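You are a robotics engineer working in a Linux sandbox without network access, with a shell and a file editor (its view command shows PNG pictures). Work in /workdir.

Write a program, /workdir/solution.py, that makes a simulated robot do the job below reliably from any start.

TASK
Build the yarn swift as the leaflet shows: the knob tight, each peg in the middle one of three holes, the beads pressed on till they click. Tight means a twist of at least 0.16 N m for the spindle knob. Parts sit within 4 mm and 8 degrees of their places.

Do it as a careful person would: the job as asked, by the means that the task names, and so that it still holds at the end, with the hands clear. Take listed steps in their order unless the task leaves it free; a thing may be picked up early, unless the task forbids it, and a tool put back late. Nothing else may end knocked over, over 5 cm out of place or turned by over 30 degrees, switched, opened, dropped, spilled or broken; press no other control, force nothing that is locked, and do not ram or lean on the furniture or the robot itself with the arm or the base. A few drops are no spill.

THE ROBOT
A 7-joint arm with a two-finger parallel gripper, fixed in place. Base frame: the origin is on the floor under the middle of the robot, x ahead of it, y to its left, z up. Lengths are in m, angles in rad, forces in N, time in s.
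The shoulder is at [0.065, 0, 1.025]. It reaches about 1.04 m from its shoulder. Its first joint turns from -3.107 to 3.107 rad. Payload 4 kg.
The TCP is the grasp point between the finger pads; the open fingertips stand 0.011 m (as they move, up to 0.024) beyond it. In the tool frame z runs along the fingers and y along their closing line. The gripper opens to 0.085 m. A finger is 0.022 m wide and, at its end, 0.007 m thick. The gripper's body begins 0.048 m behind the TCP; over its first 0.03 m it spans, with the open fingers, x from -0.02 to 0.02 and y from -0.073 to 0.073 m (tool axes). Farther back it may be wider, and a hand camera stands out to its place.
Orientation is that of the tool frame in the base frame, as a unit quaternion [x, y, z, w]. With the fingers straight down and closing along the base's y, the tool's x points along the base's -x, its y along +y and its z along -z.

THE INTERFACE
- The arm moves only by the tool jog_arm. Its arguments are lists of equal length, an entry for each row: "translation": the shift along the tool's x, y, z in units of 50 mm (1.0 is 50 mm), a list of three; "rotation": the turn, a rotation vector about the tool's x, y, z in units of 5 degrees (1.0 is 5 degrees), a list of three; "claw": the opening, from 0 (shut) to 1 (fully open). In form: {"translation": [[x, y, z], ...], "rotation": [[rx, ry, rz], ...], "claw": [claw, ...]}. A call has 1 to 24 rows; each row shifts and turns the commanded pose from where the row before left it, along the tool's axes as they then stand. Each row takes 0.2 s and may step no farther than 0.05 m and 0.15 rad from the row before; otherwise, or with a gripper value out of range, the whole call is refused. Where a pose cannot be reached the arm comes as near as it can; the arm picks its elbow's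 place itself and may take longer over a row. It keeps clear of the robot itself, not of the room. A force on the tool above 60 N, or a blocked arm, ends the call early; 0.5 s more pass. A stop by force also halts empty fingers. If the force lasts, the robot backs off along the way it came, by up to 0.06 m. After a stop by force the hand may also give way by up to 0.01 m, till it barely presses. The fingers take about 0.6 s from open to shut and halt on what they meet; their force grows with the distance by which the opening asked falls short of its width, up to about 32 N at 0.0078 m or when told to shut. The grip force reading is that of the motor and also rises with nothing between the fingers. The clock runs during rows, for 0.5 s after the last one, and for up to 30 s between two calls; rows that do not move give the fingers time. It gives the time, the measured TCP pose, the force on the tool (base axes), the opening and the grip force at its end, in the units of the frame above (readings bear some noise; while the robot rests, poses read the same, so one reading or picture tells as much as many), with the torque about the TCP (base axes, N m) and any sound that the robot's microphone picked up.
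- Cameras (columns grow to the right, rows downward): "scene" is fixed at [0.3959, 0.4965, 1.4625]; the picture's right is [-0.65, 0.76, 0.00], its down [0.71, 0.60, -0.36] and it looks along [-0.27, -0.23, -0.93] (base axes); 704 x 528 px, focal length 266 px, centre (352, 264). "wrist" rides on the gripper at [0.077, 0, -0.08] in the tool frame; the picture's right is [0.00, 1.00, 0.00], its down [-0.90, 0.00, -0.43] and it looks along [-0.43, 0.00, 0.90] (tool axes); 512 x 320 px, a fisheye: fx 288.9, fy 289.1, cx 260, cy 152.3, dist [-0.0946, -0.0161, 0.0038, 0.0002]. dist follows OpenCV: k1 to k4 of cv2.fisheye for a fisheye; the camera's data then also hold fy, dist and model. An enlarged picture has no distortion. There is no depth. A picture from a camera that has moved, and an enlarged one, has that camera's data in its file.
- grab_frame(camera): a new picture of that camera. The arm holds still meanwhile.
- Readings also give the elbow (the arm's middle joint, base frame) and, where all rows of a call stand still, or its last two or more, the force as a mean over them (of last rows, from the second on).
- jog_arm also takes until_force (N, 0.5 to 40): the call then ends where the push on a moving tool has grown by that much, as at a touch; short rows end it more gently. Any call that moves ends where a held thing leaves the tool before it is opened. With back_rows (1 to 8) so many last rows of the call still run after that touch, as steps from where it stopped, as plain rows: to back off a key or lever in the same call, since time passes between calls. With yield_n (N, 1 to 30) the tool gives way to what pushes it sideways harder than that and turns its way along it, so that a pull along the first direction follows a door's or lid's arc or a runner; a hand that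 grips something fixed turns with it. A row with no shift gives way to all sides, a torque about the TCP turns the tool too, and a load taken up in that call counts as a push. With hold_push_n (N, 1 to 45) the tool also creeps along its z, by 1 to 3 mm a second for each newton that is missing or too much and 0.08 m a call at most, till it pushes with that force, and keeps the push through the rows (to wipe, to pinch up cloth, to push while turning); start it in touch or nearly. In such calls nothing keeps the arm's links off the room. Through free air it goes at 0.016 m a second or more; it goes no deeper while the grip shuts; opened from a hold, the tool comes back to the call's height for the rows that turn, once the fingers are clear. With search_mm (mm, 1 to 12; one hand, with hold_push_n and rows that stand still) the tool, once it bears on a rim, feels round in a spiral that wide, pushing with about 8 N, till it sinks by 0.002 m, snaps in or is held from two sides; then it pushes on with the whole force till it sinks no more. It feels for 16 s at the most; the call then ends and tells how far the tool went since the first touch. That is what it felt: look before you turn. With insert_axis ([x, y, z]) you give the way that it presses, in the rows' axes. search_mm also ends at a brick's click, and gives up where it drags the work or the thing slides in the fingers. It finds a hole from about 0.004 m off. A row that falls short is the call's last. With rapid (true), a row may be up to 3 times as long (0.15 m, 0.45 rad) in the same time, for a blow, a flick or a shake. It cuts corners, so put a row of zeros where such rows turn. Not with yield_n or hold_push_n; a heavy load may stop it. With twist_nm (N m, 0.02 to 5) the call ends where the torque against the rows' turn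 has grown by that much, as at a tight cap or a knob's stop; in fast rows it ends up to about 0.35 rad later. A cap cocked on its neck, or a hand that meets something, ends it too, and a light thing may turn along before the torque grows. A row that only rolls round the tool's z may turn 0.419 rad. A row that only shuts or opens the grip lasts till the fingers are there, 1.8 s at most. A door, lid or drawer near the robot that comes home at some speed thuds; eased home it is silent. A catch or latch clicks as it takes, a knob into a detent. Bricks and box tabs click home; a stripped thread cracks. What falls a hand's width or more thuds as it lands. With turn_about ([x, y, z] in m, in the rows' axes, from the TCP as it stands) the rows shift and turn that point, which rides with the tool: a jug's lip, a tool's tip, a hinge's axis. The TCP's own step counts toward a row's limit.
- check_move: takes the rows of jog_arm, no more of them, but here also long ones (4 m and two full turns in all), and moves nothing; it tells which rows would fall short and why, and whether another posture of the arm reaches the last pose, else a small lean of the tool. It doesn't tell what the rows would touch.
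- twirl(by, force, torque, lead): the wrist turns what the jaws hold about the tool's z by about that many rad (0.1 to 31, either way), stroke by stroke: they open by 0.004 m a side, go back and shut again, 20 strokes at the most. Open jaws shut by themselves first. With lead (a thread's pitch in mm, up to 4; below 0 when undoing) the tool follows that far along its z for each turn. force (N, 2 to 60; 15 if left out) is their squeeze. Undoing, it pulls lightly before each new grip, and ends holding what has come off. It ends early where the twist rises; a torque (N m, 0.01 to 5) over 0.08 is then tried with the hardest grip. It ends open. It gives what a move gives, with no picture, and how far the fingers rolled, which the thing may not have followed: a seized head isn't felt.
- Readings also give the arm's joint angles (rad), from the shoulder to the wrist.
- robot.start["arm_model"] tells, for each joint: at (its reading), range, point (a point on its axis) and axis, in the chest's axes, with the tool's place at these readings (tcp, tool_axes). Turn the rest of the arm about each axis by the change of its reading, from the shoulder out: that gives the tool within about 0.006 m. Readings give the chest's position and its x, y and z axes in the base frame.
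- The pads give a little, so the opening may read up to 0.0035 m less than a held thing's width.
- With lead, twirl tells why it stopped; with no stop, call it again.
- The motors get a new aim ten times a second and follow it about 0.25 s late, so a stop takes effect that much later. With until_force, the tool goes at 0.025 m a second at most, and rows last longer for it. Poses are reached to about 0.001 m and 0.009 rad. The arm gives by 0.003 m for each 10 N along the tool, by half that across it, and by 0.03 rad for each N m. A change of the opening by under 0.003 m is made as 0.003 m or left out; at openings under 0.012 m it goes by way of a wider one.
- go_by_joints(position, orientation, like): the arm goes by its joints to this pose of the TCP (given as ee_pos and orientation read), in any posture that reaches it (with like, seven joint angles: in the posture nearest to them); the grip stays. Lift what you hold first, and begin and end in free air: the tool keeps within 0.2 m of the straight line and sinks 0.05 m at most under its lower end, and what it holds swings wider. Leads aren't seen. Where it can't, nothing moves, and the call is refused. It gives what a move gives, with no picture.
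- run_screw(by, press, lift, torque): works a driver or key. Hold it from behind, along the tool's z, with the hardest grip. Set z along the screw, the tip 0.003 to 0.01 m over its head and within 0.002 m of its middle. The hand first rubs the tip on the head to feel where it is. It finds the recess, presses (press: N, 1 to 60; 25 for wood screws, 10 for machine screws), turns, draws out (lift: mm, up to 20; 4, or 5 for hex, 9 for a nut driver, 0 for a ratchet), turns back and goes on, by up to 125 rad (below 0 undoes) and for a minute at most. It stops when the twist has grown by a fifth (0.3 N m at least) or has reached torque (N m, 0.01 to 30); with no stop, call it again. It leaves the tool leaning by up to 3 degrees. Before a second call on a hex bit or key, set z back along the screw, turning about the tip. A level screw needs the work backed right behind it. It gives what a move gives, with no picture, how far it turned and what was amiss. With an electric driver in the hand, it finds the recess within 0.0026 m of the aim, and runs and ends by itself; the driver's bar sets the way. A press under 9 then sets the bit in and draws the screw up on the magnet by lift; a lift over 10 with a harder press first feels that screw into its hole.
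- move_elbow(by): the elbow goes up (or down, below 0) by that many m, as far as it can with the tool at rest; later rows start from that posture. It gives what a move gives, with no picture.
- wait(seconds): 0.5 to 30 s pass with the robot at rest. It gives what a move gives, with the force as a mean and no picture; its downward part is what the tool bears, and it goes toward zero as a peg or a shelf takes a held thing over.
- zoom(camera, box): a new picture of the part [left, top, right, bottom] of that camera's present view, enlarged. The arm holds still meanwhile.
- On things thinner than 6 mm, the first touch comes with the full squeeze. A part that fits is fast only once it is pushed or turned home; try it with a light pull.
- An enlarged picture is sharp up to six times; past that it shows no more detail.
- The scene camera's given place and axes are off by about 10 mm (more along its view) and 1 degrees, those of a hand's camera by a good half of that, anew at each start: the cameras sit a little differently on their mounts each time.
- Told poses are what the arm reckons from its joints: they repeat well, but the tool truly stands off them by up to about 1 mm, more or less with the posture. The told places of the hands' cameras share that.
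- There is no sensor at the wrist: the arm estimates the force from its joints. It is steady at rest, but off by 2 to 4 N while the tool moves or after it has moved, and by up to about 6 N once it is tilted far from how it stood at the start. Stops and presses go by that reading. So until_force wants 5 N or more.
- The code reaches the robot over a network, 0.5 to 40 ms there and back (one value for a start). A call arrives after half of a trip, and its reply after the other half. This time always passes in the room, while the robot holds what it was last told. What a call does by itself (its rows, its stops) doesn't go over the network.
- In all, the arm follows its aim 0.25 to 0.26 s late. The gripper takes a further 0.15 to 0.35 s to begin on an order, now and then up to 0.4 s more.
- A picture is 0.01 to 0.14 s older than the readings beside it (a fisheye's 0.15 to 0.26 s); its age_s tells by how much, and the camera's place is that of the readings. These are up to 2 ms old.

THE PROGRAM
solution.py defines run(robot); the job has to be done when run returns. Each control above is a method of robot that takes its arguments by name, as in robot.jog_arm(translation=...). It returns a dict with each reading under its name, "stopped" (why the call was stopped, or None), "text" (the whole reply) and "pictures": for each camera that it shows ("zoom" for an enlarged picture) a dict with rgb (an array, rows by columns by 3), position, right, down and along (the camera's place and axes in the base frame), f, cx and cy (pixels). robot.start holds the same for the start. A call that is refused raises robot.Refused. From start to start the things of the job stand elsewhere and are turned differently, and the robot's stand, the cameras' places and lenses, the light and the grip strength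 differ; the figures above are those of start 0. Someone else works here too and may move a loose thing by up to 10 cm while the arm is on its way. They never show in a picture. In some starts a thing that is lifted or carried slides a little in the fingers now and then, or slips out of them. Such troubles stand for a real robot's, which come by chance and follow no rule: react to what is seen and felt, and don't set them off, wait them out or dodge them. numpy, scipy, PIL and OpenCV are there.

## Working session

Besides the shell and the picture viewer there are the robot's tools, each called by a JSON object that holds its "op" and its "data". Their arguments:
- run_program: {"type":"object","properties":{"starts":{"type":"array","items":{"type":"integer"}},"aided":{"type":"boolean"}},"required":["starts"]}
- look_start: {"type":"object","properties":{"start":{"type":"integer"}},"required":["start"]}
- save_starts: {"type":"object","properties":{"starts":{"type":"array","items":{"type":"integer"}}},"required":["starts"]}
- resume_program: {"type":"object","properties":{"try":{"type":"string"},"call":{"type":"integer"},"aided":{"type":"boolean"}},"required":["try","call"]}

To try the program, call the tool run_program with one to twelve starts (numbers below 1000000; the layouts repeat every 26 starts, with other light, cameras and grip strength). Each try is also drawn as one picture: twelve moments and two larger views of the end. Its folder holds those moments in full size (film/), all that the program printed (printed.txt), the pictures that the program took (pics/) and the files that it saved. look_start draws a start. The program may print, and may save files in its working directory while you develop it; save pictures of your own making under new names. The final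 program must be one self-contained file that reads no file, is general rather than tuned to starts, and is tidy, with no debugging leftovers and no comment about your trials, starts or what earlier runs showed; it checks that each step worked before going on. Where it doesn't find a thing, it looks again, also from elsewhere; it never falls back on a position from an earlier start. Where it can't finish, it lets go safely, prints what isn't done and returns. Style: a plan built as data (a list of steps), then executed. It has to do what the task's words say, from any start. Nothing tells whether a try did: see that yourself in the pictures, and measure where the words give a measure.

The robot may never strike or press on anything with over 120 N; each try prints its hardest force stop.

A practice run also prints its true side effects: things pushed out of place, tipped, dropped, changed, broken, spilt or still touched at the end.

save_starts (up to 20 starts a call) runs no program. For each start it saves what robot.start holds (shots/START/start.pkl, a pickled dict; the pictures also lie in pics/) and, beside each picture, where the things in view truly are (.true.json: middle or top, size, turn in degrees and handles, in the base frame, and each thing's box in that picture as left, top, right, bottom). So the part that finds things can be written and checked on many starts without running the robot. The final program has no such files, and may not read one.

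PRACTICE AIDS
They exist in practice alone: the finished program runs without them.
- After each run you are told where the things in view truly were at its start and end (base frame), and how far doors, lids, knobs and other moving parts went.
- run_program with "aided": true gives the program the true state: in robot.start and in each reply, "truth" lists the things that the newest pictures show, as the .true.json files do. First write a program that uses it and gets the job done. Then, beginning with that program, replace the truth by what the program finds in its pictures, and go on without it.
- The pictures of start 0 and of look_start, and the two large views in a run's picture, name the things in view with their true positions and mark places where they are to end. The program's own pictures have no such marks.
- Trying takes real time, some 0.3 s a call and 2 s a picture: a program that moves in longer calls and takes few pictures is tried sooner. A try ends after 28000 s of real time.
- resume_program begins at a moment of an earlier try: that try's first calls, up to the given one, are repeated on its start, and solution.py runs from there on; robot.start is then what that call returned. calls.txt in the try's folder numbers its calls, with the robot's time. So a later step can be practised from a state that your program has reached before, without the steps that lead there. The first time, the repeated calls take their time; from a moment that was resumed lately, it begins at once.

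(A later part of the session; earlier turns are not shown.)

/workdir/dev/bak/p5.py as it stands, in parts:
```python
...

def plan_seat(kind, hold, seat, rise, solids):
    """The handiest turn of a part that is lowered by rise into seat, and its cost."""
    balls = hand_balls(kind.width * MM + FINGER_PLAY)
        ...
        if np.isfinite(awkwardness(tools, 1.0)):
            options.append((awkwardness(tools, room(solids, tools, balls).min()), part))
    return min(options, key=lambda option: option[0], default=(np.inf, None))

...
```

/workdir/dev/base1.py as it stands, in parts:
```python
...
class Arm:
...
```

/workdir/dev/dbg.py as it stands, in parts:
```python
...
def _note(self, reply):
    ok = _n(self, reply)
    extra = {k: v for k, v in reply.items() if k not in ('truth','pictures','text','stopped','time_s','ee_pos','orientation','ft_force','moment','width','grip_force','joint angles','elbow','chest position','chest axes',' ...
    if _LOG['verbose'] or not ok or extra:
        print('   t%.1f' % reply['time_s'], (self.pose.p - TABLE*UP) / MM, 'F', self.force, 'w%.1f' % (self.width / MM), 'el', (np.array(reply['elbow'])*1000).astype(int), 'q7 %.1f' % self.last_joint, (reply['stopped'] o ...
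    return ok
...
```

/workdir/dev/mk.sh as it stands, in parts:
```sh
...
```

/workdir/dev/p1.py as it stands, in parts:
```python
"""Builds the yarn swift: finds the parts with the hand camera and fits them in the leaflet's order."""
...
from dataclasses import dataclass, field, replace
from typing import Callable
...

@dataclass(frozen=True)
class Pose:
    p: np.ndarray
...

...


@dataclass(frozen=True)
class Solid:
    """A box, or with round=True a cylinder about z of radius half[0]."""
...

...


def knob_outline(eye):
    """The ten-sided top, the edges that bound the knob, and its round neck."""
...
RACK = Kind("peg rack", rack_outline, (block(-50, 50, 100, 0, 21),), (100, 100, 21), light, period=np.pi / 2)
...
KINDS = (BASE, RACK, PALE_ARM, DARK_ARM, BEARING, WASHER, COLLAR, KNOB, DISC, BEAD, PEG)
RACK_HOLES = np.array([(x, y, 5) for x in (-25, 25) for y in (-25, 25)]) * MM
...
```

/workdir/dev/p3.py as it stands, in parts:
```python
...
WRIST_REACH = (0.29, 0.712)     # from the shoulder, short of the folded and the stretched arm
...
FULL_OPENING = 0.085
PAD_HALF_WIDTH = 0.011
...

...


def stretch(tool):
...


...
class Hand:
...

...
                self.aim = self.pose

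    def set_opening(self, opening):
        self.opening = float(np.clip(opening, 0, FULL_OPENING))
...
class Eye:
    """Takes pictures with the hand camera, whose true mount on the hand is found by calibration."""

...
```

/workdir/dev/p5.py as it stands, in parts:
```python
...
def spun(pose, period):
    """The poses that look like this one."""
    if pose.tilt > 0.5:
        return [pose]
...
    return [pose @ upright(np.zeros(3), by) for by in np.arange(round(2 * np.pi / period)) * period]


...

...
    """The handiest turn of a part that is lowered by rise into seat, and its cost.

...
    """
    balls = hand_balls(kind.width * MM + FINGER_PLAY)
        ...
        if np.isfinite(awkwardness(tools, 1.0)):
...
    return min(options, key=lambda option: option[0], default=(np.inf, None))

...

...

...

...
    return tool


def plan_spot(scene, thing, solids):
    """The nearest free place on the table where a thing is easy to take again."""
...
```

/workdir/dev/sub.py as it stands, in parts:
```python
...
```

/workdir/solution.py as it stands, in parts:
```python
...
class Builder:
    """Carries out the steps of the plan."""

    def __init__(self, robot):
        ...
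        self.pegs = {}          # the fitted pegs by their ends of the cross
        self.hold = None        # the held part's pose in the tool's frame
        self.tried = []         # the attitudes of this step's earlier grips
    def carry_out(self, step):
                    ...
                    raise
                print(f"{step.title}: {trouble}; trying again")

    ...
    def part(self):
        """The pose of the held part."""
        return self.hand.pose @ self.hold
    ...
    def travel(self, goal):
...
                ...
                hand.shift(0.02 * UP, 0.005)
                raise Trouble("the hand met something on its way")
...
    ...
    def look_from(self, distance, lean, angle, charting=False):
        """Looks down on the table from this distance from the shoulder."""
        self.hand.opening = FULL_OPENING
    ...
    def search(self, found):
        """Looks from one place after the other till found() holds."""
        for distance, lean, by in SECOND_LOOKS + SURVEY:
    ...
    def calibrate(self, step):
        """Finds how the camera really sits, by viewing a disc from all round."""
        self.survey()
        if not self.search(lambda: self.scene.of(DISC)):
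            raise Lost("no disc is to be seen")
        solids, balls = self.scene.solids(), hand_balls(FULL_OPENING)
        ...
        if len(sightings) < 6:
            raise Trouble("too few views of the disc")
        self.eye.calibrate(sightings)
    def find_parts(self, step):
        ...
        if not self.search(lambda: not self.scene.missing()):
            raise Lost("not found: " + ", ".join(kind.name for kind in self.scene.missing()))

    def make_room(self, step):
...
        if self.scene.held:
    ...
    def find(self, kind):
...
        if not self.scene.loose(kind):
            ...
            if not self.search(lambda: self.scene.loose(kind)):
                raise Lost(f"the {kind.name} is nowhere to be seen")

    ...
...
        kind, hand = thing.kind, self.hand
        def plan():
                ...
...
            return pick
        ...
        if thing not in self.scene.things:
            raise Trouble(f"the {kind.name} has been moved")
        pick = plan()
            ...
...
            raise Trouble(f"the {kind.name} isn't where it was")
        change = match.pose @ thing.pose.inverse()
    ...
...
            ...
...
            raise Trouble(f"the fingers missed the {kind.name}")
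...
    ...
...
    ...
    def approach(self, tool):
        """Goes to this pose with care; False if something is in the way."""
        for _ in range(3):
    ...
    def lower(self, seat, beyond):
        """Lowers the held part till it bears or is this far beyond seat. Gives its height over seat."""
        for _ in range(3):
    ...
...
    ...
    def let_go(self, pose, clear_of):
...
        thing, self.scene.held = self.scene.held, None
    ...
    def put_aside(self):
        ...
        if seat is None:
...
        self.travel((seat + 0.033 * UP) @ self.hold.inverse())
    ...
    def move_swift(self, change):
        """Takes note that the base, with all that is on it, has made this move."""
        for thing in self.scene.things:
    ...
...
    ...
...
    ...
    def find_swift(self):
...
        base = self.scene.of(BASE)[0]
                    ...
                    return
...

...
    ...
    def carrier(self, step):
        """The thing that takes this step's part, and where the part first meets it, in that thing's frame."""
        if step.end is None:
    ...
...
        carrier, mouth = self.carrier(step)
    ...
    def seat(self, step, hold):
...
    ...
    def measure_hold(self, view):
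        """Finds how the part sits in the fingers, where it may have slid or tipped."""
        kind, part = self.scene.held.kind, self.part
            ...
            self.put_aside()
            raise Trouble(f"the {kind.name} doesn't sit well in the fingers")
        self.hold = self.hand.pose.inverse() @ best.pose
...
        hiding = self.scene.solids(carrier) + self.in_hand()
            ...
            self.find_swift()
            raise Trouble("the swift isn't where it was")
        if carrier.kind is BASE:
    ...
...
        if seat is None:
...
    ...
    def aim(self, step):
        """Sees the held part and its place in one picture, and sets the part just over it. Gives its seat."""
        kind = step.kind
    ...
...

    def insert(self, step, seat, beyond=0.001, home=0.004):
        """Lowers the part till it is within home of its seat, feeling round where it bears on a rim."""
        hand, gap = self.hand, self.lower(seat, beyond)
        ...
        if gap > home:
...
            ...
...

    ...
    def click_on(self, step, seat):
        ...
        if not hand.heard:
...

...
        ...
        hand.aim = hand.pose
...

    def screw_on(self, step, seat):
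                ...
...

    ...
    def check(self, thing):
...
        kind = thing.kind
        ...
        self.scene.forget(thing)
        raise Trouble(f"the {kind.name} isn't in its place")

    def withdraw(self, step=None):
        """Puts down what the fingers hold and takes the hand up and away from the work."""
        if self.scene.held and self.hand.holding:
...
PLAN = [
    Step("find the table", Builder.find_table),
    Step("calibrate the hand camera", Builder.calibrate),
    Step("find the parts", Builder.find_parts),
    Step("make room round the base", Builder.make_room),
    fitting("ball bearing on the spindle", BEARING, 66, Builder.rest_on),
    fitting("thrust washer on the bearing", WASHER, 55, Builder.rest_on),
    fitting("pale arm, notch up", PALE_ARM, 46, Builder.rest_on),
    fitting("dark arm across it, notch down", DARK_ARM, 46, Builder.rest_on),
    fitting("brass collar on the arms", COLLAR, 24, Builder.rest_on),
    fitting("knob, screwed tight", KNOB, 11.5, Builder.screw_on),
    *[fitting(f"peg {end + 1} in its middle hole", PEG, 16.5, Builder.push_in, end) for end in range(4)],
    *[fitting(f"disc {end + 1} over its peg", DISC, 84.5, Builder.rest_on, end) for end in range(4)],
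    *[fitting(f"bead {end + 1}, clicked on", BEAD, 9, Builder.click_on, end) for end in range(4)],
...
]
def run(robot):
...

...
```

```bash
cd /workdir/dev; mkdir -p bak; cp p?.py bak/; python3 - <<'E'
from sub import sub
# ---- p1
sub('p1.py', '''@dataclass(frozen=True)
class Solid:''', '''def about(axis, angle):
    """A turn about the vertical through this point."""
    return upright(axis, angle) @ Pose(-axis)


@dataclass(frozen=True)
class Solid:''')
sub('p1.py', '''def knob_outline(eye):''', '''def cross_outline(eye):
    edges = [circle(5.25, 22, x=x, n=16) for x in (100, 180)] + [segment((200, -13, 22), (200, 13, 22), 6)]
    edges += [segment((28, y, 22), (198, y, 22), 30) for y in (-15, 15)]
    quarters = [turn(k * np.pi / 2 * UP) for k in range(4)]
    return [(points @ quarter, tangents @ quarter) for points, tangents in edges for quarter in quarters]


def knob_outline(eye):''')
sub('p1.py', '''KINDS = (BASE''', '''CROSS = Kind("cross", cross_outline, (), (400, 400, 22), plain, period=np.pi / 2, width=30, grip=(-185, 8))
KINDS = (BASE''')
# ---- p3
sub('p3.py', '''FULL_OPENING = 0.085''', '''MAST = np.array([-0.055, 0.16, 0.0])    # the robot's own, which the elbow may meet on a swing to the left
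FULL_OPENING = 0.085''')
sub('p3.py', '''def stretch(tool):
    return norm(tool.p - WRIST_TO_TCP * tool.R[:, 2] - SHOULDER)
''', '''def wrist(tool):
    return tool.p - WRIST_TO_TCP * tool.R[:, 2]


def stretch(tool):
    return norm(wrist(tool) - SHOULDER)
''')
sub('p3.py', '''    def set_opening(self, opening):''', '''    def shun_mast(self):
        """Swivels the elbow to the right if the arm has come near the mast."""
        elbow = np.array(self.reply["elbow"])
        links = np.vstack([np.linspace(elbow, end, 15) for end in (SHOULDER, wrist(self.pose))])
        to_the_right = (elbow - SHOULDER) @ heading(bearing(wrist(self.pose)) - np.pi / 2)
        if norm(flat(links - MAST)).min() < 0.155 and to_the_right < 0.12:
            like = self.reply["joint angles"] - 0.7 * np.array([1, 0, 1, 0, 0, 0, 0])
            with suppress(self.robot.Refused):
                self.note(self.robot.go_by_joints(position=self.reply["ee_pos"], orientation=self.reply["orientation"],
                                                  like=like.tolist()))
                self.aim = self.pose

    def set_opening(self, opening):''')
sub('p1.py', 'from dataclasses', 'from contextlib import suppress\nfrom dataclasses')
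# ---- p5
sub('p5.py', '''    if pose.tilt > 0.5:
        return [pose]
    if not period:
        pose, period = upright(pose.p, bearing(pose.p)), 15 * DEG
    return''', '''    if pose.tilt > 0.5:
        return [pose]
    period = period or 15 * DEG
    return''')
sub('p5.py', '''def plan_seat(kind, hold, seat, rise, solids):
    """The handiest turn of a part that is lowered by rise into seat, and its cost."""''', '''def plan_seat(kind, hold, seat, rise, solids, square=False):
    """The handiest turn of a part that is lowered by rise into seat, and its cost.

    With square, the fingers had best close along or across the seat's x: aslant, they set the cross turning.
    """''')
sub('p5.py', '''            options.append((awkwardness(tools, room(solids, tools, balls).min()), part))
''', '''            aslant = square * np.sin(2 * (part.yaw - seat.yaw)) ** 2
            options.append((awkwardness(tools, room(solids, tools, balls).min()) + 4 * aslant, part))
''')
sub('p5.py', '''def plan_spot(scene''', '''def plan_turn(cross, angle, solids):
    """The handiest grip on an end of the cross for turning it by this angle."""
    balls = hand_balls(CROSS.width * MM + FINGER_PLAY)

    def cost(tool):
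        tools = [about(cross.p, k * angle) @ tool + rise * UP for k in (0, 0.5, 1) for rise in (0, 0.03, 0.06)]
        return awkwardness(tools, room(solids, tools, balls).min())

    arms = spun(cross + ARM_HEIGHT * UP, CROSS.period)
    tool = min((arm @ grip(CROSS, lean * DEG) for arm in arms for lean in (25, 40)), key=cost)
    if not np.isfinite(cost(tool)):
        raise Trouble("the fingers can't get at the cross")
    return tool


def plan_spot(scene''')
E
cat > p6.py <<'E'
# ---------------------------------------------------------------- the work

ATTEMPTS = 8
KNOB_TWIST = 0.3            # N m; well over the 0.16 that count as tight
KNOB_TURNS = 3.5            # a knob that is tight sooner than this sits cocked on its thread
HARDEST_PRESS = 42.0        # N
SEARCHES = ((10, 2.5), (20, 2.5), (20, 4), (24, 2.5))   # the push (N) and the spiral's width (mm)
SMALL = (BEARING, WASHER, COLLAR, KNOB, DISC, BEAD)


@dataclass(frozen=True)
class Step:
    title: str
    action: Callable
    kind: Kind = None
    depth: float = 0.0      # mm that the part goes down from where it meets its spindle, hole or peg
    end: int = None         # the end of the cross, counted round from the pale arm's; None for the spindle
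    finish: Callable = None


class Builder:
    """Carries out the steps of the plan."""

    def __init__(self, robot):
        self.robot = robot
        self.hand = Hand(robot)
        self.eye = Eye(self.hand)
        self.scene = Scene(self.eye)
        self.table_bearing = bearing(self.hand.pose.p)
        self.planned = None     # the pose that the swift is to have, with x along the pale arm
        self.cross = None       # the pose that it has
        self.pegs = {}          # the fitted pegs by their ends of the cross
        self.hold = None        # the held part's pose in the tool's frame
        self.tried = []         # the attitudes of this step's earlier grips

    def carry_out(self, step):
        self.tried = []
        for attempt in range(1, ATTEMPTS + 1):
            try:
                if self.scene.held and not self.hand.holding:
                    self.look_after_slip()
                return step.action(self, step)
            except Trouble as trouble:
                if isinstance(trouble, Lost) or attempt == ATTEMPTS:
                    raise
                print(f"{step.title}: {trouble}; trying again")

    # Moving about

    @property
    def part(self):
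        """The pose of the held part."""
        return self.hand.pose @ self.hold

    def in_hand(self):
        return Thing(self.scene.held.kind, self.part).solids() if self.scene.held else []

    def balls(self):
        balls = hand_balls(max(self.hand.width, self.hand.opening))
        if not self.scene.held:
            return balls
        points = Thing(self.scene.held.kind, self.hold).surface()
        return np.vstack([balls, np.column_stack([points, np.zeros(len(points))])])

    def travel(self, goal):
        """Goes through free air; on the mast's side in short legs, with an eye on the elbow."""
        hand, balls, solids = self.hand, self.balls(), self.scene.solids()
        hand.aim = hand.pose
        route = plan_route(hand, goal, balls, solids)
        while route:
            count = max(4, next((k for k, tool in enumerate(route) if bearing(wrist(tool)) > 66 * DEG), len(route)))
            leg, route = route[:count], route[count:]
            if not hand.follow(leg):
                hand.shift(0.02 * UP, 0.005)
                raise Trouble("the hand met something on its way")
            if room(solids, [hand.pose], balls)[0] > 0.015:
                hand.shun_mast()
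        if norm(hand.pose.p - goal.p) > 0.008 or norm(turn_between(hand.pose.R, goal.R)) > 0.05:
            hand.settle(goal, within=3 * MM)

    def look_from(self, distance, lean, angle, charting=False):
        """Looks down on the table from this distance from the shoulder."""
        self.hand.opening = FULL_OPENING
        camera = at_height(SHOULDER + distance * heading(angle), TABLE + 0.38)
        self.travel(within_reach(self.eye.tool_for(camera, angle, lean * DEG, 0)))
        self.scene.notice(charting)

    def look_over(self, point):
        distance = np.clip(radius(point) - 0.02, 0.36, 0.66)
        self.look_from(distance, np.interp(radius(point), (0.5, 0.85), (25, 45)), bearing(point))

    def look_after_slip(self):
        self.scene.forget(self.scene.held)
        self.scene.held = None
        self.hand.rest(2)
        self.look_over(self.hand.pose.p)

    # Getting ready

    def find_table(self, step):
        picture = self.robot.start["pictures"]["scene"]
        chart = Map(View(picture, told_pose(picture)), reach=1.2)
        points = chart.points[chart.bare & (np.abs(radius(chart.points) - 0.6) < 0.25)]
        if len(points):
            self.table_bearing = bearing(points.mean(0))

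    def survey(self):
        self.scene = Scene(self.eye)
        way = 1 if bearing(self.hand.pose.p) < self.table_bearing else -1
        for distance, lean, by in SURVEY:
            self.look_from(distance, lean, self.table_bearing + way * by * DEG, charting=True)

    def search(self, found):
        """Looks from one place after the other till found() holds."""
        for distance, lean, by in SECOND_LOOKS + SURVEY:
            if found():
                return True
            self.look_from(distance, lean, self.table_bearing + by * DEG)
        return found()

    def calibrate(self, step):
        """Finds how the camera really sits, by viewing a disc from all round."""
        self.survey()
        if not self.search(lambda: self.scene.of(DISC)):
            raise Lost("no disc is to be seen")
        solids, balls = self.scene.solids(), hand_balls(FULL_OPENING)

        def stands(disc):
            tools = [self.eye.tool_for(disc.top, bearing(disc.top) + by * DEG, lean * DEG, distance, aside)
                     for by, lean, distance, aside in CALIBRATION]
            return [tool for tool, free in zip(tools, room(solids, tools, balls)) if free > 0.022 and not overreach(tool)]

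        disc = max(self.scene.of(DISC), key=lambda disc: len(stands(disc)) - abs(radius(disc.top) - 0.58))
        sightings, pose = [], disc.pose
        for tool in stands(disc):
            self.travel(tool)
            view = self.eye.look(disc.top, 0.045)
            match = max((view.match(DISC, pose + rise * UP, 0.025, give=(5, 5, 8, 0, 0, 0))
                         for rise in (0, 0.006, -0.006)), key=lambda match: match.quality)
            if match.quality > 0.6:
                pose = match.pose
                sightings.append((view.camera, Thing(DISC, match.pose).top))
        if len(sightings) < 6:
            raise Trouble("too few views of the disc")
        self.eye.calibrate(sightings)

    def find_parts(self, step):
        self.survey()
        if not self.search(lambda: not self.scene.missing()):
            raise Lost("not found: " + ", ".join(kind.name for kind in self.scene.missing()))

    def make_room(self, step):
        """Slides the base within reach and takes away the parts over which the cross would stand."""
        if self.scene.held:
            self.put_aside()
        base = self.find(BASE)
        self.planned = self.planned or plan_swift(self.scene)
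        shift = flat(self.planned.p - base.pose.p)
        for thing in self.scene.loose(*SMALL):
            sweep = base.pose.p + np.linspace(0, 1, 5)[:, None] * shift
            crowded = norm(shift) > 0.008 and norm(thing.pose.p - sweep).min() < 0.082 + thing.kind.size[0] / 2 * MM
            later = swift_at(self.planned)[:{BEARING: 1, WASHER: 1, COLLAR: 3, KNOB: 3}.get(thing.kind)]
            pick = plan_pick(thing, thing.kind.leans[:2], self.scene.solids(thing, base) + solids_of(later))
            if thing in self.scene.things and (crowded or pick is None or pick.cost > 4 or pick.way_out[:2].any()):
                self.take(thing, ANY_LEAN)
                self.put_aside()
        if norm(shift) > 0.008:
            self.grasp(base, BASE.leans)
            self.hand.shift(flat(self.planned.p - self.part.p) + 0.0025 * UP, 0.002, still=2)
            self.hand.shift(-0.0025 * UP, still=1)
            self.let_go(upright(at_height(self.part.p, TABLE)), TABLE)
        self.cross = upright(base.pose.p, self.planned.yaw)

    # Taking and putting down

    def obstacles(self, thing):
        return self.scene.solids(thing, *self.scene.of(RACK)[:thing.kind is PEG])

    def find(self, kind):
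        """The handiest loose thing of this kind; if none is known, looks under the hand and then all over the table."""
        if not self.scene.loose(kind):
            self.look_over(self.hand.pose.p)
            if not self.search(lambda: self.scene.loose(kind)):
                raise Lost(f"the {kind.name} is nowhere to be seen")

        def cost(thing):
            pick = plan_pick(thing, kind.leans[:2], self.obstacles(thing))
            return (pick.cost if pick else 1000) + radius(thing.pose.p)

        return min(self.scene.loose(kind), key=cost)

    def grasp(self, thing, leans, use=lambda hold: 0.0):
        """Shuts the fingers on a thing and gives the way out. use(hold) is the cost of what is to be done with it."""
        kind, hand = thing.kind, self.hand

        def plan():
            def extra(tool, hold):
                return use(hold) + 2 * sum(norm(turn_between(tool.R, axes)) < 0.3 for axes in self.tried)

            pick = plan_pick(thing, leans, self.obstacles(thing), extra)
            if pick is None:
                self.uncover(thing)
                raise Trouble(f"the fingers couldn't get at the {kind.name}")
            return pick

        hand.opening = FULL_OPENING
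        pick = plan()
        yaw, lean = yaw_and_lean(pick.tool.R)
        self.travel(within_reach(self.eye.tool_for(at_height(thing.pose.p, TABLE), yaw, max(lean, 15 * DEG), 0.32)))
        self.scene.notice()
        if thing not in self.scene.things:
            raise Trouble(f"the {kind.name} has been moved")
        pick = plan()
        self.tried.append(pick.tool.R)
        hand.set_opening(kind.width * MM + FINGER_PLAY)
        self.travel(pick.tool + pick.way_out)
        view = self.eye.look([thing.pose.p, thing.top], min(0.11, kind.size[0] / 2 * MM + 0.02))
        match = sight(view, kind, thing.pose, 0.014, self.scene.solids(thing))
        if match.quality < 0.4:
            self.scene.forget(thing)
            self.look_over(thing.pose.p)
            raise Trouble(f"the {kind.name} isn't where it was")
        change = match.pose @ thing.pose.inverse()
        thing.pose = match.pose
        self.pinch(kind, change @ pick.tool, pick.way_out)
        self.scene.held, self.hold = thing, hand.pose.inverse() @ change @ pick.part
        self.hold = self.hold + (0, -self.hold.p[1], 0)
        return pick.way_out

    def pinch(self, kind, tool, way_out):
        """Goes in to this pose and shuts the fingers; backs out unless they then hold a part of this kind."""
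        hand = self.hand
        hand.settle(tool + 0.7 * way_out, within=1.2 * MM)
        reached = self.approach(tool)
        if reached:
            hand.settle(tool, within=0.8 * MM)
            hand.set_opening(0)
        if not reached or abs(hand.width - kind.width * MM) > 0.003:
            hand.set_opening(kind.width * MM + FINGER_PLAY)
            hand.line(tool + way_out, 0.008)
            raise Trouble(f"the fingers missed the {kind.name}")
        hand.holding = hand.width

    def take(self, thing, leans, use=lambda hold: 0.0):
        way_out = self.grasp(thing, leans, use)
        self.hand.shift(way_out * (1 if way_out[:2].any() else 0.55), 0.006)

    def uncover(self, thing):
        """Makes room for the fingers round a thing: turns the cross away from it, or takes a neighbour aside."""
        swift = [other for other in self.scene.things if other.fitted]
        rest = self.scene.solids(thing, *swift)
        for angle in np.array([0, 10, -10, 20, -20, 30, -30, 45, -45] if self.crossed() else []) * DEG:
            angle += wrap(self.planned.yaw - self.cross.yaw, np.pi / 2)
            turned = [Thing(other.kind, about(self.cross.p, angle) @ other.pose) for other in swift]
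            clear = distance_to(rest, np.vstack([other.surface() for other in turned[1:]])).min() > 0.005
            if abs(angle) > 4 * DEG and clear and plan_pick(thing, thing.kind.leans, rest + solids_of(turned)):
                return self.turn_cross(angle)
        for other in sorted(self.scene.loose(*SMALL), key=lambda other: norm(other.pose.p - thing.pose.p)):
            if other is not thing and distance_to(thing.solids(), other.pose.p) < 0.07:
                if plan_pick(other, ANY_LEAN, self.obstacles(other)):
                    self.take(other, ANY_LEAN)
                    return self.put_aside()
        self.scene.forget(thing)
        self.look_over(thing.pose.p)

    def approach(self, tool):
        """Goes to this pose with care; False if something is in the way."""
        for _ in range(3):
            before = self.hand.pose.p
            if self.hand.line(tool, 0.004, until_force=9) or norm(self.hand.pose.p - tool.p) < 2.5 * MM:
                return True
            if norm(self.hand.pose.p - before) < 2 * MM:
                break
        return False

    def lower(self, seat, beyond):
        """Lowers the held part till it bears or is this far beyond seat. Gives its height over seat."""
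        for _ in range(3):
            before = self.part.p[2]
            way = (self.hand.aim @ self.hold).p[2] - seat.p[2] + beyond
            if way < 0.5 * MM or self.hand.shift(-way * UP, 0.0025, until_force=9) or before - self.part.p[2] < 1.5 * MM:
                break
        return self.part.p[2] - seat.p[2]

    def release(self, kind, clear_of):
        """Opens the fingers round a part of this kind and lifts them over this height."""
        hand = self.hand
        hand.set_opening(kind.width * MM + FINGER_PLAY)
        hand.line(highest_above(hand.pose, max(hand.pose.p[2] + 0.05, clear_of + 0.04)), 0.008)

    def let_go(self, pose, clear_of):
        """Releases the held part, which then has this pose."""
        thing, self.scene.held = self.scene.held, None
        thing.pose = pose
        self.release(thing.kind, max(clear_of, thing.top[2]))
        return thing

    def put_aside(self):
        thing = self.scene.held
        thing.pose = self.part
        later = solids_of(swift_at(self.planned)) if self.planned else []
        place = plan_spot(self.scene, thing, self.scene.solids() + later)
        seat = plan_seat(thing.kind, self.hold, place, 0.035, self.scene.solids())[1]
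        if seat is None:
            raise Trouble(f"the {thing.kind.name} can't be put down")
        self.travel((seat + 0.033 * UP) @ self.hold.inverse())
        self.lower(seat, beyond=0.002)
        self.let_go(Pose(at_height(self.part.p, TABLE), seat.R), TABLE)

    # Keeping track of the swift, whose arms turn at the lightest touch

    def crossed(self):
        return any(arm.fitted for arm in self.scene.of(DARK_ARM))

    def move_swift(self, change):
        """Takes note that the base, with all that is on it, has made this move."""
        for thing in self.scene.things:
            if thing.fitted:
                thing.pose = change @ thing.pose
        self.cross = change @ self.cross

    def measure_arms(self, view):
        """Finds how the arms have turned about the spindle. False if they don't show."""
        kind, arms = CROSS if self.crossed() else PALE_ARM, self.cross + ARM_HEIGHT * UP
        for yaws in (np.arange(-2, 2.1, 2) * DEG, np.arange(-kind.period / 2, kind.period / 2, 1.5 * DEG)):
            match = view.match(kind, arms, 0.004, self.in_hand(), give=(1, 1, 0, 0, 0, 3), yaws=yaws)
            if match.quality > 0.5:
                break
        if match.quality > 0.35:
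            self.move_swift(match.pose @ arms.inverse())
        return match.quality > 0.35

    def watch_arms(self):
        """Waits till the arms, if any are on, stand still. Gives the angle by which they had turned."""
        first = self.cross.yaw
        for _ in range(10 * any(arm.fitted for arm in self.scene.of(PALE_ARM))):
            last = self.cross.yaw
            if not self.measure_arms(self.eye.wide()):
                self.find_swift()
                return np.pi
            if abs(wrap(self.cross.yaw - last)) < 0.3 * DEG:
                break
        return abs(wrap(self.cross.yaw - first))

    def find_swift(self):
        """Looks from higher up for where the base has gone and how the arms have turned."""
        base = self.scene.of(BASE)[0]
        for by in np.array([0, 40, -40]) * DEG:
            self.travel(within_reach(self.eye.tool_for(base.pose.p, bearing(base.pose.p) + by, 20 * DEG, 0.42)))
            view = self.eye.look(base.pose.p, 0.2)
            match = view.match(BASE, base.pose, 0.11, self.in_hand())
            if match.quality > 0.35:
                self.move_swift(Pose(match.pose.p - base.pose.p))
                base.pose = match.pose
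                if not any(arm.fitted for arm in self.scene.of(PALE_ARM)) or self.measure_arms(view):
                    return
        raise Lost("the swift is nowhere to be seen")

    def turn_cross(self, angle):
        """Takes the cross by an end and turns it."""
        hand, goal = self.hand, self.cross.yaw + angle
        arms = self.scene.of(PALE_ARM) + self.scene.of(DARK_ARM)
        hand.opening = CROSS.width * MM + FINGER_PLAY
        for _ in range(3):
            self.travel(plan_turn(self.cross, wrap(goal - self.cross.yaw), self.scene.solids(*arms)) + 0.06 * UP)
            if self.watch_arms() < 2 * DEG:
                break
        angle = wrap(goal - self.cross.yaw)
        self.pinch(CROSS, plan_turn(self.cross, angle, self.scene.solids(*arms)), 0.06 * UP)
        turns = np.linspace(0, angle, 2 + int(abs(angle) / (1.5 * DEG)))[1:]
        hand.follow([about(self.cross.p, by) @ hand.aim for by in turns], still=3)
        self.move_swift(about(self.cross.p, angle))
        self.release(CROSS, TABLE)
        self.watch_arms()

    # Fitting

    def carrier(self, step):
        """The thing that takes this step's part, and where the part first meets it, in that thing's frame."""
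        if step.end is None:
            return self.scene.of(BASE)[0], BASE.size[2] * MM * UP
        if step.kind is not PEG:
            return self.pegs[step.end], PEG.size[2] * MM * UP
        arm = self.scene.of((PALE_ARM, DARK_ARM)[step.end % 2])[0]
        holes = [np.array([way * PEG_RADIUS, 0, arm.kind.size[2] * MM]) for way in (-1, 1)]
        return arm, max(holes, key=lambda hole: arm.pose.R @ hole @ heading(self.cross.yaw + step.end * np.pi / 2))

    def place(self, step):
        """The part's pose when it is home."""
        carrier, mouth = self.carrier(step)
        return upright(carrier.pose.out(mouth) - step.depth * MM * UP, self.cross.yaw + (step.kind is DARK_ARM) * np.pi / 2)

    def seat(self, step, hold):
        """The cost of getting the part home in this hold, and its pose there, turned to suit."""
        place, carrier = self.place(step), self.carrier(step)[0]
        beside = [thing for thing in self.scene.things if thing is carrier or thing.fitted and
                  (thing.kind.period == np.pi or norm(flat(thing.pose.p - place.p)) < 0.02)]
        return plan_seat(step.kind, hold, place, step.depth * MM + 0.004, self.scene.solids(*beside), step.end is not None)

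    def fetch(self, step):
        if self.scene.held and (self.scene.held.kind is not step.kind or self.seat(step, self.hold)[1] is None):
            self.put_aside()
        if self.scene.held:
            return
        if not self.scene.of(BASE):
            self.cross = upright(self.find(BASE).pose.p, self.cross.yaw)
        astray = wrap(self.planned.yaw - self.cross.yaw, np.pi / 2)
        if self.crossed() and abs(astray) > 15 * DEG and not self.tried:
            self.tried.append(self.hand.pose.R)
            self.turn_cross(astray)
        thing, costs = self.find(step.kind), {}

        def use(hold):
            if hold.p.tobytes() not in costs:
                costs[hold.p.tobytes()] = min(self.seat(step, hold)[0], 100)
            return costs[hold.p.tobytes()]

        if step.kind is KNOB and not plan_pick(thing, KNOB.leans, self.obstacles(thing)):
            self.take(thing, ANY_LEAN)
            self.put_aside()
        self.take(thing, step.kind.leans, use)

    def measure_hold(self, view):
        """Finds how the part sits in the fingers, where it may have slid or tipped."""
        kind, part = self.scene.held.kind, self.part
        give = (5, 2, 3, 1, 1 if kind in (BEAD, KNOB) else 5, 8 if kind is KNOB else 2 * (kind.period > 0))
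        best = view.match(kind, part, 0.006, give=give, axes=part.R)
        pinch = Pose(self.hand.pose.out([0, 0, fingertip(self.hand.width) - 0.006]), part.R)
        for tip, drop in ((0, 0), (0, 6), (12, 0), (-12, 0), (25, 0), (-25, 0)):
            if best.quality > 0.6:
                break
            start = pinch @ Pose(-drop * MM * UP, turn([0, tip * DEG, 0])) @ pinch.inverse() @ part
            match = view.match(kind, start, 0.014, give=give, axes=part.R)
            best = match if match.quality > best.quality + 0.08 else best
        if best.quality < 0.35:
            self.put_aside()
            raise Trouble(f"the {kind.name} doesn't sit well in the fingers")
        self.hold = self.hand.pose.inverse() @ best.pose

    def measure_carrier(self, view, carrier):
        """Finds exactly where a fitted thing is, and with it the rest."""
        hiding = self.scene.solids(carrier) + self.in_hand()
        turns = carrier.kind.period > 0
        give = (3, 3, 0, 1, 1, 0) if carrier.kind is PEG else (5, 5, 0, 0, 0, 4 * turns)
        match = view.match(carrier.kind, carrier.pose, 0.012, hiding, give=give)
        if match.quality < 0.4:
            self.find_swift()
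            raise Trouble("the swift isn't where it was")
        if carrier.kind is BASE:
            self.move_swift(Pose(match.pose.p - carrier.pose.p))
        elif turns:
            self.move_swift(match.pose @ carrier.pose.inverse())
        carrier.pose = match.pose

    def stand_by(self, step):
        """Holds the part beside its place, where the camera sees both. Gives the part's pose when it is home."""
        kind, seat = step.kind, self.seat(step, self.hold)[1]
        if seat is None:
            raise Trouble(f"the {kind.name}'s place is out of reach")
        mouth = seat.p + step.depth * MM * UP + 0.008 * heading(np.arange(8) * np.pi / 4)
        aside = 0.03 + kind.size[1] / 2 * MM
        stands = []
        for rank, way in enumerate([-seat.R[:, 0], seat.R[:, 1], -seat.R[:, 1], seat.R[:, 0]]):
            part = seat + ((step.depth + 20) * MM * UP + aside * way)
            tool = part @ self.hold.inverse()
            shown = self.eye.foresee(tool).shows(mouth, others=Thing(kind, part).solids()).mean()
            clearance = room(self.scene.solids(), [tool], self.balls())[0]
            stands.append((0.1 * rank - 2 * shown + 200 * overreach(tool) + 200 * max(0, 0.012 - clearance), tool))
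        self.travel(min(stands, key=lambda stand: stand[0])[1])
        return seat

    def aim(self, step):
        """Sees the held part and its place in one picture, and sets the part just over it. Gives its seat."""
        kind = step.kind
        for _ in range(3):
            yaw = self.stand_by(step).yaw - self.cross.yaw
            if step.end is None and kind is not DARK_ARM or self.watch_arms() < 3 * DEG:
                break
        carrier, mouth = self.carrier(step)
        ends = [self.part.p, self.part.out(kind.size[2] * MM * UP)]
        view = self.eye.look([carrier.pose.out(mouth), *ends], 0.07 if step.end is None else 0.04)
        self.measure_hold(view)
        if kind is DARK_ARM:
            self.measure_carrier(view, self.scene.of(PALE_ARM)[0])
        self.measure_carrier(view, carrier)
        seat = upright(self.place(step).p, self.cross.yaw + yaw)
        over = (seat + (step.depth + 4) * MM * UP) @ self.hold.inverse()
        self.hand.line(over + 0.008 * UP, 0.012)
        self.hand.settle(over, self.hold.p)
        return seat

    def back_out(self, step, seat, why):
        """Lifts the held part off its place again and gives up this attempt."""
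        self.hand.shift(max(0.0, seat.p[2] + (step.depth + 12) * MM - self.part.p[2]) * UP, 0.004)
        raise Trouble(f"the {step.kind.name} {why}")

    def insert(self, step, seat, beyond=0.001, home=0.004):
        """Lowers the part till it is within home of its seat, feeling round where it bears on a rim."""
        hand, gap = self.hand, self.lower(seat, beyond)
        for push, width in SEARCHES[:4 if step.end is None else 2]:
            if gap > home:
                hand.follow([], still=4, hold_push_n=push, search_mm=width, insert_axis=(-UP @ hand.pose.R).tolist())
                hand.aim = hand.pose
                gap = self.lower(seat, beyond)
        if gap > home:
            self.back_out(step, seat, "doesn't go on")
        if step.end is not None:
            self.measure_arms(self.eye.wide())
            if norm(flat(self.place(step).p - self.part.p)) > 0.005:
                self.back_out(step, seat, "has gone past its place")

    def ease_off(self, unloaded):
        for _ in range(12):
            if self.hand.force[2] < unloaded + 3:
                break
            self.hand.shift(np.clip((self.hand.force[2] - unloaded) * 0.3, 1.5, 5) * MM * UP, 0.002, still=1)

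    def rest_on(self, step, seat):
        self.insert(step, seat)

    def push_in(self, step, seat):
        unloaded = self.hand.force[2]
        self.insert(step, seat, beyond=0.007, home=0.002)
        self.ease_off(unloaded)

    def click_on(self, step, seat):
        hand, unloaded = self.hand, self.hand.force[2]
        hand.heard = ""
        self.insert(step, seat, beyond=0.003, home=0.003)
        while not hand.heard and hand.force[2] < unloaded + HARDEST_PRESS and self.part.p[2] > seat.p[2] - 0.02:
            if not hand.shift(-1.5 * MM * UP, still=2):
                break
        self.ease_off(unloaded)
        if not hand.heard:
            self.back_out(step, seat, "doesn't click")

    def twirl(self, by, torque):
        """Turns the knob; gives the angle and whether the twist has reached torque."""
        hand = self.hand
        hand.holding = 0.0
        hand.note(self.robot.twirl(by=by, force=15, torque=torque, lead=float(np.sign(by))))
        hand.aim = hand.pose
        return abs(hand.reply.get("fingers rolled", 0.0)), "rose to the torque" in (hand.reply["stopped"] or "")

    def screw_on(self, step, seat):
        self.insert(step, seat, home=0.0095)
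        rolled = 0.0
        for _ in range(8):
            angle, tight = self.twirl(20, KNOB_TWIST)
            rolled += angle
            if tight and rolled > KNOB_TURNS * 2 * np.pi:
                return
            if tight:
                rolled -= self.twirl(-rolled - np.pi, 2 * KNOB_TWIST)[0]
        raise Lost("the knob doesn't get tight")

    def fit(self, step):
        self.fetch(step)
        seat = self.aim(step)
        step.finish(self, step, seat)
        seat = upright(self.place(step).p, seat.yaw)
        thing = self.let_go(seat, seat.p[2] + step.depth * MM)
        thing.fitted = self.scene.of(BASE)[0].fitted = True
        self.check(thing)
        if step.kind is PEG:
            self.pegs[step.end] = thing

    def check(self, thing):
        """Sees that a part which was just let go sits in its place, if need be from other sides."""
        kind = thing.kind
        self.watch_arms()
        for by in np.array([0, 50, -50]) * DEG:
            if by:
                self.travel(within_reach(self.eye.tool_for(thing.top, bearing(thing.top) + by, 25 * DEG, 0.24)))
                self.watch_arms()
            view = self.eye.look([thing.pose.p, thing.top], min(0.1, kind.size[0] / 2 * MM + 0.02))
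            match = view.match(kind, thing.pose, 0.005, self.scene.solids(thing), give=(3, 3, 5, 1, 1, 8 * (kind.period > 0)),
                               yaws=np.array([0, 12, -12] if kind is KNOB else [0]) * DEG)
            if match.quality > 0.35 and abs(match.pose.p[2] - thing.pose.p[2]) < 0.007:
                return
        self.scene.forget(thing)
        raise Trouble(f"the {kind.name} isn't in its place")

    def withdraw(self, step=None):
        """Puts down what the fingers hold and takes the hand up and away from the work."""
        if self.scene.held and self.hand.holding:
            self.put_aside()
        self.scene.held = None
        away = at_height(SHOULDER + 0.42 * heading(self.table_bearing), TABLE + 0.32)
        self.travel(Pose(away, attitude(self.table_bearing, 10 * DEG)))


def solids_of(things):
    return [solid for thing in things for solid in thing.solids()]


def fitting(title, kind, depth, finish, end=None):
    return Step(title, Builder.fit, kind, depth, end, finish)


PLAN = [
    Step("find the table", Builder.find_table),
    Step("calibrate the hand camera", Builder.calibrate),
    Step("find the parts", Builder.find_parts),
    Step("make room round the base", Builder.make_room),
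    fitting("ball bearing on the spindle", BEARING, 66, Builder.rest_on),
    fitting("thrust washer on the bearing", WASHER, 55, Builder.rest_on),
    fitting("pale arm, notch up", PALE_ARM, 46, Builder.rest_on),
    fitting("dark arm across it, notch down", DARK_ARM, 46, Builder.rest_on),
    fitting("brass collar on the arms", COLLAR, 24, Builder.rest_on),
    fitting("knob, screwed tight", KNOB, 11.5, Builder.screw_on),
    *[fitting(f"peg {end + 1} in its middle hole", PEG, 16.5, Builder.push_in, end) for end in range(4)],
    *[fitting(f"disc {end + 1} over its peg", DISC, 84.5, Builder.rest_on, end) for end in range(4)],
    *[fitting(f"bead {end + 1}, clicked on", BEAD, 9, Builder.click_on, end) for end in range(4)],
    Step("hand clear", Builder.withdraw),
]


def run(robot):
    builder = Builder(robot)
    for number, step in enumerate(PLAN):
        try:
            builder.carry_out(step)
        except (Trouble, robot.Refused) as trouble:
            print(f"Stopped at '{step.title}': {trouble}.")
            print("Not done: " + "; ".join(later.title for later in PLAN[number:-1]) + ".")
            try:
                builder.withdraw()
            except (Trouble, robot.Refused):
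                builder.hand.set_opening(builder.hand.width + FINGER_PLAY)
            return
    print("The yarn swift is built.")
E
cd ..; python3 - <<'E'
import sys; sys.path.insert(0,'dev')
from sub import sub
sub('dbg.py', "'M', reply['moment'], 'w%.1f' % (self.width / MM),", "'w%.1f' % (self.width / MM), 'el', (np.array(reply['elbow'])*1000).astype(int), 'q7 %.1f' % self.last_joint,")
sub('dbg.py', "'stopped in','taken')", "'stopped in','taken','hardest press')")
E
dev/mk.sh "_LOG['verbose']=True"
```

```text
(no output)
```

```bash
cd /workdir; python3 - <<'E'
import sys; sys.path.insert(0,'dev')
from sub import sub
sub('p6.py', '''        if self.scene.held and (self.scene.held.kind is not step.kind or self.seat(step, self.hold)[1] is None):
            self.put_aside()
        if self.scene.held:
            return
        if not self.scene.of(BASE):
            self.cross = upright(self.find(BASE).pose.p, self.cross.yaw)
''', '''        if not any(base.fitted or norm(base.pose.p - self.planned.p) < 0.015 for base in self.scene.of(BASE)):
            self.make_room(step)
        if self.scene.held and (self.scene.held.kind is not step.kind or self.seat(step, self.hold)[1] is None):
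            self.put_aside()
        if self.scene.held:
            return
''')
sub('p6.py', '''            self.move_swift(Pose(match.pose.p - carrier.pose.p))
        elif''', '''            self.move_swift(Pose(match.pose.p - self.cross.p))
        elif''')
sub('p6.py', "self.move_swift(Pose(match.pose.p - base.pose.p))", "self.move_swift(Pose(match.pose.p - self.cross.p))")
E
dev/mk.sh "_LOG['verbose']=True"; python3 - <<'E'
import sys,time; sys.path.insert(0,'/workdir/dev')
from lib import *
S=load('p1','p2','p3','p4','p5','p6')
v,c=recorded(S,'/workdir/runs/023_start0/v085.pkl')
arms=[x for x in c if x['kind']=='pale arm'][0]['pose']
for yaws in (np.arange(-2,2.1,2)*S.DEG, np.arange(-45,45,1.5)*S.DEG):
    t=time.time(); m=v.match(S.CROSS,arms,0.004,[],give=(1,1,0,0,0,3),yaws=yaws); print(m.quality,m.count,S.wrap(m.pose.yaw-arms.yaw)/S.DEG,(m.pose.p-arms.p)*1000,time.time()-t)
E
```

```text
0.125 88 -1.7624556466995676 [-0.12  2.59  0.  ] 0.05079174041748047
0.9770114942528736 87 -5.901736899086662 [ 0.38 -0.24  0.  ] 0.21051716804504395
```

{"op": "run_program", "data": {"starts": [0,1,5,6]}}

```text
start 0: the program ran to its end; ended at 161 s after 215 calls; force stops 0; side effects: none; picture: runs/027_start0/film.png
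truly, at the start (base frame, m): swift base middle [0.361, 0.499, 0.794], turned 44.0 degrees; ball bearing middle [0.427, 0.255, 0.745], turned 151.0 degrees; thrust washer middle [0.475, 0.172, 0.744], turned 26.0 degrees; brass collar middle [0.431, 0.381, 0.746], turned -102.0 degrees; pale arm middle [0.242, 0.42, 0.751], turned -42.0 degrees; dark arm middle [0.168, 0.381, 0.751], turned -42.0 degrees; yarn peg middle [0.571, 0.198, 0.795], turned 159.0 degrees; yarn rest disc middle [0.28, 0.619, 0.745], turned 57.0 degrees; yarn peg middle [0.589, 0.245, 0.795], turned 159.0 degrees; yarn rest disc middle [0.183, 0.705, 0.745], turned -26.0 degrees; yarn peg middle [0.618, 0.18, 0.795], turned 159.0 degrees; yarn rest disc middle [0.233, 0.546, 0.745], turned 42.0 degrees; yarn peg middle [0.636, 0.227, 0.795], turned 159.0 degrees; yarn rest disc middle [0.074, 0.616, 0.745], turned -55.0 degrees; spindle knob middle [0.485, 0.331, 0.749], turned -41.0 degrees; peg bead middle [0.154, 0.608, 0.75], turned 49.0 degrees
truly, at the end (base frame, m): swift base middle [0.361, 0.499, 0.794], turned 44.0 degrees; ball bearing middle [0.427, 0.255, 0.745], turned 151.0 degrees; thrust washer middle [0.475, 0.172, 0.744], turned 26.0 degrees; brass collar middle [0.431, 0.381, 0.746], turned -102.0 degrees; pale arm middle [0.242, 0.42, 0.751], turned -42.0 degrees; dark arm middle [0.168, 0.381, 0.751], turned -42.0 degrees; yarn peg middle [0.571, 0.198, 0.795], turned 159.0 degrees; yarn rest disc middle [0.28, 0.619, 0.745], turned 57.0 degrees; yarn peg middle [0.589, 0.245, 0.795], turned 159.0 degrees; yarn rest disc middle [0.183, 0.705, 0.745], turned -26.0 degrees; yarn peg middle [0.618, 0.18, 0.795], turned 159.0 degrees; yarn rest disc middle [0.233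, 0.546, 0.745], turned 42.0 degrees; yarn peg middle [0.636, 0.227, 0.795], turned 159.0 degrees; yarn rest disc middle [0.074, 0.616, 0.745], turned -55.0 degrees; spindle knob middle [0.485, 0.331, 0.749], turned -41.0 degrees; peg bead middle [0.154, 0.608, 0.75], turned 49.0 degrees
calibrate the hand camera: the hand doesn't get to its place; trying again
calibrate the hand camera: the hand doesn't get to its place; trying again
calibrate the hand camera: the hand doesn't get to its place; trying again
calibrate the hand camera: the hand doesn't get to its place; trying again
calibrate the hand camera: the hand doesn't get to its place; trying again
calibrate the hand camera: the hand doesn't get to its place; trying again
calibrate the hand camera: the hand doesn't get to its place; trying again
Stopped at 'calibrate the hand camera': the hand doesn't get to its place.

start 1: the program ran to its end; ended at 181 s after 227 calls; force stops 0; side effects: none; picture: runs/027_start1/film.png
truly, at the start (base frame, m): swift base middle [0.504, 0.515, 0.794], turned -47.0 degrees; ball bearing middle [0.67, 0.431, 0.745], turned -62.0 degrees; thrust washer middle [0.796, 0.108, 0.744], turned -116.0 degrees; brass collar middle [0.71, 0.258, 0.746], turned -153.0 degrees; pale arm middle [0.411, 0.383, 0.751], turned -50.0 degrees; dark arm middle [0.308, 0.359, 0.751], turned -41.0 degrees; yarn peg middle [0.547, 0.106, 0.795], turned 157.0 degrees; yarn rest disc middle [0.055, 0.641, 0.745], turned -79.0 degrees; yarn peg middle [0.566, 0.152, 0.795], turned 157.0 degrees; yarn rest disc middle [0.372, 0.676, 0.745], turned -34.0 degrees; yarn peg middle [0.593, 0.087, 0.795], turned 157.0 degrees; yarn rest disc middle [0.265, 0.845, 0.745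], turned -80.0 degrees; yarn peg middle [0.612, 0.133, 0.795], turned 157.0 degrees; yarn rest disc middle [0.43, 0.627, 0.745], turned -44.0 degrees; spindle knob middle [0.619, 0.352, 0.749], turned 80.0 degrees; peg bead middle [0.356, 0.564, 0.75], turned -90.0 degrees
truly, at the end (base frame, m): swift base middle [0.504, 0.515, 0.794], turned -47.0 degrees; ball bearing middle [0.67, 0.431, 0.745], turned -62.0 degrees; thrust washer middle [0.796, 0.108, 0.744], turned -116.0 degrees; brass collar middle [0.71, 0.258, 0.746], turned -153.0 degrees; pale arm middle [0.411, 0.383, 0.751], turned -50.0 degrees; dark arm middle [0.308, 0.359, 0.751], turned -41.0 degrees; yarn peg middle [0.547, 0.106, 0.795], turned 157.0 degrees; yarn rest disc middle [0.055, 0.641, 0.745], turned -79.0 degrees; yarn peg middle [0.566, 0.152, 0.795], turned 157.0 degrees; yarn rest disc middle [0.372, 0.676, 0.745], turned -34.0 degrees; yarn peg middle [0.593, 0.087, 0.795], turned 157.0 degrees; yarn rest disc middle [0.265, 0.845, 0.745], turned -80.0 degrees; yarn peg middle [0.612, 0.133, 0.795], turned 157.0 degrees; yarn rest disc middle [0.43, 0.627, 0.745], turned -44.0 degrees; spindle knob middle [0.619, 0.352, 0.749], turned 80.0 degrees; peg bead middle [0.356, 0.564, 0.75], turned -90.0 degrees
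calibrate the hand camera: the hand doesn't get to its place; trying again
calibrate the hand camera: the hand doesn't get to its place; trying again
calibrate the hand camera: the hand doesn't get to its place; trying again
calibrate the hand camera: the hand doesn't get to its place; trying again
calibrate the hand camera: the hand doesn't get to its place; trying again
calibrate the hand camera: the hand doesn't get to its place; trying again
calibrate the hand camera: the hand doesn't get to its place; trying again
Stopped at 'calibrate the hand camera': the hand doesn't get to its place.

start 5: the program ran to its end; ended at 282 s after 332 calls; force stops 0; side effects: none; picture: runs/027_start5/film.png
truly, at the start (base frame, m): swift base middle [0.51, 0.534, 0.794], turned -38.0 degrees; ball bearing middle [0.674, -0.004, 0.745], turned -46.0 degrees; thrust washer middle [0.646, 0.362, 0.744], turned -140.0 degrees; brass collar middle [0.4, 0.376, 0.746], turned -79.0 degrees; pale arm middle [0.38, 0.291, 0.751], turned -46.0 degrees; dark arm middle [0.267, 0.281, 0.751], turned -47.0 degrees; yarn peg middle [0.626, 0.109, 0.795], turned 165.0 degrees; yarn rest disc middle [0.057, 0.69, 0.745], turned 163.0 degrees; yarn peg middle [0.639, 0.157, 0.795], turned 165.0 degrees; yarn rest disc middle [0.032, 0.577, 0.745], turned 176.0 degrees; yarn peg middle [0.675, 0.096, 0.795], turned 165.0 degrees; yarn rest disc middle [0.195, 0.742, 0.745], turned -173.0 degrees; yarn peg middle [0.688, 0.144, 0.795], turned 165.0 degrees; yarn rest disc middle [0.353, 0.506, 0.745], turned -141.0 degrees; spindle knob middle [0.591, 0.399, 0.749], turned 32.0 degrees; peg bead middle [0.471, 0.41, 0.75], turned 5.0 degrees
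truly, at the end (base frame, m): swift base middle [0.51, 0.534, 0.794], turned -38.0 degrees; ball bearing middle [0.674, -0.004, 0.745], turned -46.0 degrees; thrust washer middle [0.646, 0.362, 0.744], turned -140.0 degrees; brass collar middle [0.4, 0.376, 0.746], turned -79.0 degrees; pale arm middle [0.38, 0.291, 0.751], turned -46.0 degrees; dark arm middle [0.267, 0.281, 0.751], turned -47.0 degrees; yarn peg middle [0.626, 0.109, 0.795], turned 165.0 degrees; yarn rest disc middle [0.057, 0.69, 0.745], turned 163.0 degrees; yarn peg middle [0.639, 0.157, 0.795], turned 165.0 degrees; yarn rest disc middle [0.032, 0.577, 0.745], turned 176.0 degrees; yarn peg middle [0.675, 0.096, 0.795], turned 165.0 degrees; yarn rest disc middle [0.195, 0.742, 0.745], turned -173.0 degrees; yarn peg middle [0.688, 0.144, 0.795], turned 165.0 degrees; yarn rest disc middle [0.353, 0.506, 0.745], turned -141.0 degrees; spindle knob middle [0.591, 0.399, 0.749], turned 32.0 degrees; peg bead middle [0.471, 0.41, 0.75], turned 5.0 degrees
find the parts: the hand doesn't get to its place; trying again
find the parts: the hand doesn't get to its place; trying again
find the parts: the hand doesn't get to its place; trying again
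find the parts: the hand doesn't get to its place; trying again
find the parts: the hand doesn't get to its place; trying again
find the parts: the hand doesn't get to its place; trying again
find the parts: the hand doesn't get to its place; trying again
Stopped at 'find the parts': the hand doesn't get to its place.

start 6: the program ran to its end; ended at 183 s after 249 calls; force stops 0; side effects: none; picture: runs/027_start6/film.png
truly, at the start (base frame, m): swift base middle [0.522, 0.51, 0.794], turned -135.0 degrees; ball bearing middle [0.734, 0.31, 0.745], turned 92.0 degrees; thrust washer middle [0.781, 0.155, 0.744], turned -133.0 degrees; brass collar middle [0.448, 0.383, 0.746], turned -68.0 degrees; pale arm middle [0.337, 0.395, 0.751], turned -47.0 degrees; dark arm middle [0.22, 0.389, 0.751], turned 136.0 degrees; yarn peg middle [0.55, 0.125, 0.795], turned 126.0 degrees; yarn rest disc middle [0.137, 0.57, 0.745], turned -86.0 degrees; yarn peg middle [0.591, 0.155, 0.795], turned 126.0 degrees; yarn rest disc middle [0.059, 0.755, 0.745], turned -108.0 degrees; yarn peg middle [0.58, 0.085, 0.795], turned 126.0 degrees; yarn rest disc middle [0.335, 0.608, 0.745], turned -57.0 degrees; yarn peg middle [0.62, 0.114, 0.795], turned 126.0 degrees; yarn rest disc middle [0.101, 0.674, 0.745], turned 174.0 degrees; spindle knob middle [0.528, 0.349, 0.749], turned 57.0 degrees; peg bead middle [0.368, 0.463, 0.75], turned -174.0 degrees
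truly, at the end (base frame, m): swift base middle [0.522, 0.51, 0.794], turned -135.0 degrees; ball bearing middle [0.734, 0.31, 0.745], turned 92.0 degrees; thrust washer middle [0.781, 0.155, 0.744], turned -133.0 degrees; brass collar middle [0.448, 0.383, 0.746], turned -68.0 degrees; pale arm middle [0.337, 0.395, 0.751], turned -47.0 degrees; dark arm middle [0.22, 0.389, 0.751], turned 136.0 degrees; yarn peg middle [0.55, 0.125, 0.795], turned 126.0 degrees; yarn rest disc middle [0.137, 0.57, 0.745], turned -86.0 degrees; yarn peg middle [0.591, 0.155, 0.795], turned 126.0 degrees; yarn rest disc middle [0.059, 0.755, 0.745], turned -108.0 degrees; yarn peg middle [0.58, 0.085, 0.795], turned 126.0 degrees; yarn rest disc middle [0.335, 0.608, 0.745], turned -57.0 degrees; yarn peg middle [0.62, 0.114, 0.795], turned 126.0 degrees; yarn rest disc middle [0.101, 0.674, 0.745], turned 174.0 degrees; spindle knob middle [0.528, 0.349, 0.749], turned 57.0 degrees; peg bead middle [0.368, 0.463, 0.75], turned -174.0 degrees
calibrate the hand camera: the hand doesn't get to its place; trying again
calibrate the hand camera: the hand doesn't get to its place; trying again
calibrate the hand camera: the hand doesn't get to its place; trying again
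calibrate the hand camera: the hand doesn't get to its place; trying again
calibrate the hand camera: the hand doesn't get to its place; trying again
calibrate the hand camera: the hand doesn't get to its place; trying again
calibrate the hand camera: the hand doesn't get to its place; trying again
Stopped at 'calibrate the hand camera': the hand doesn't get to its place.
```

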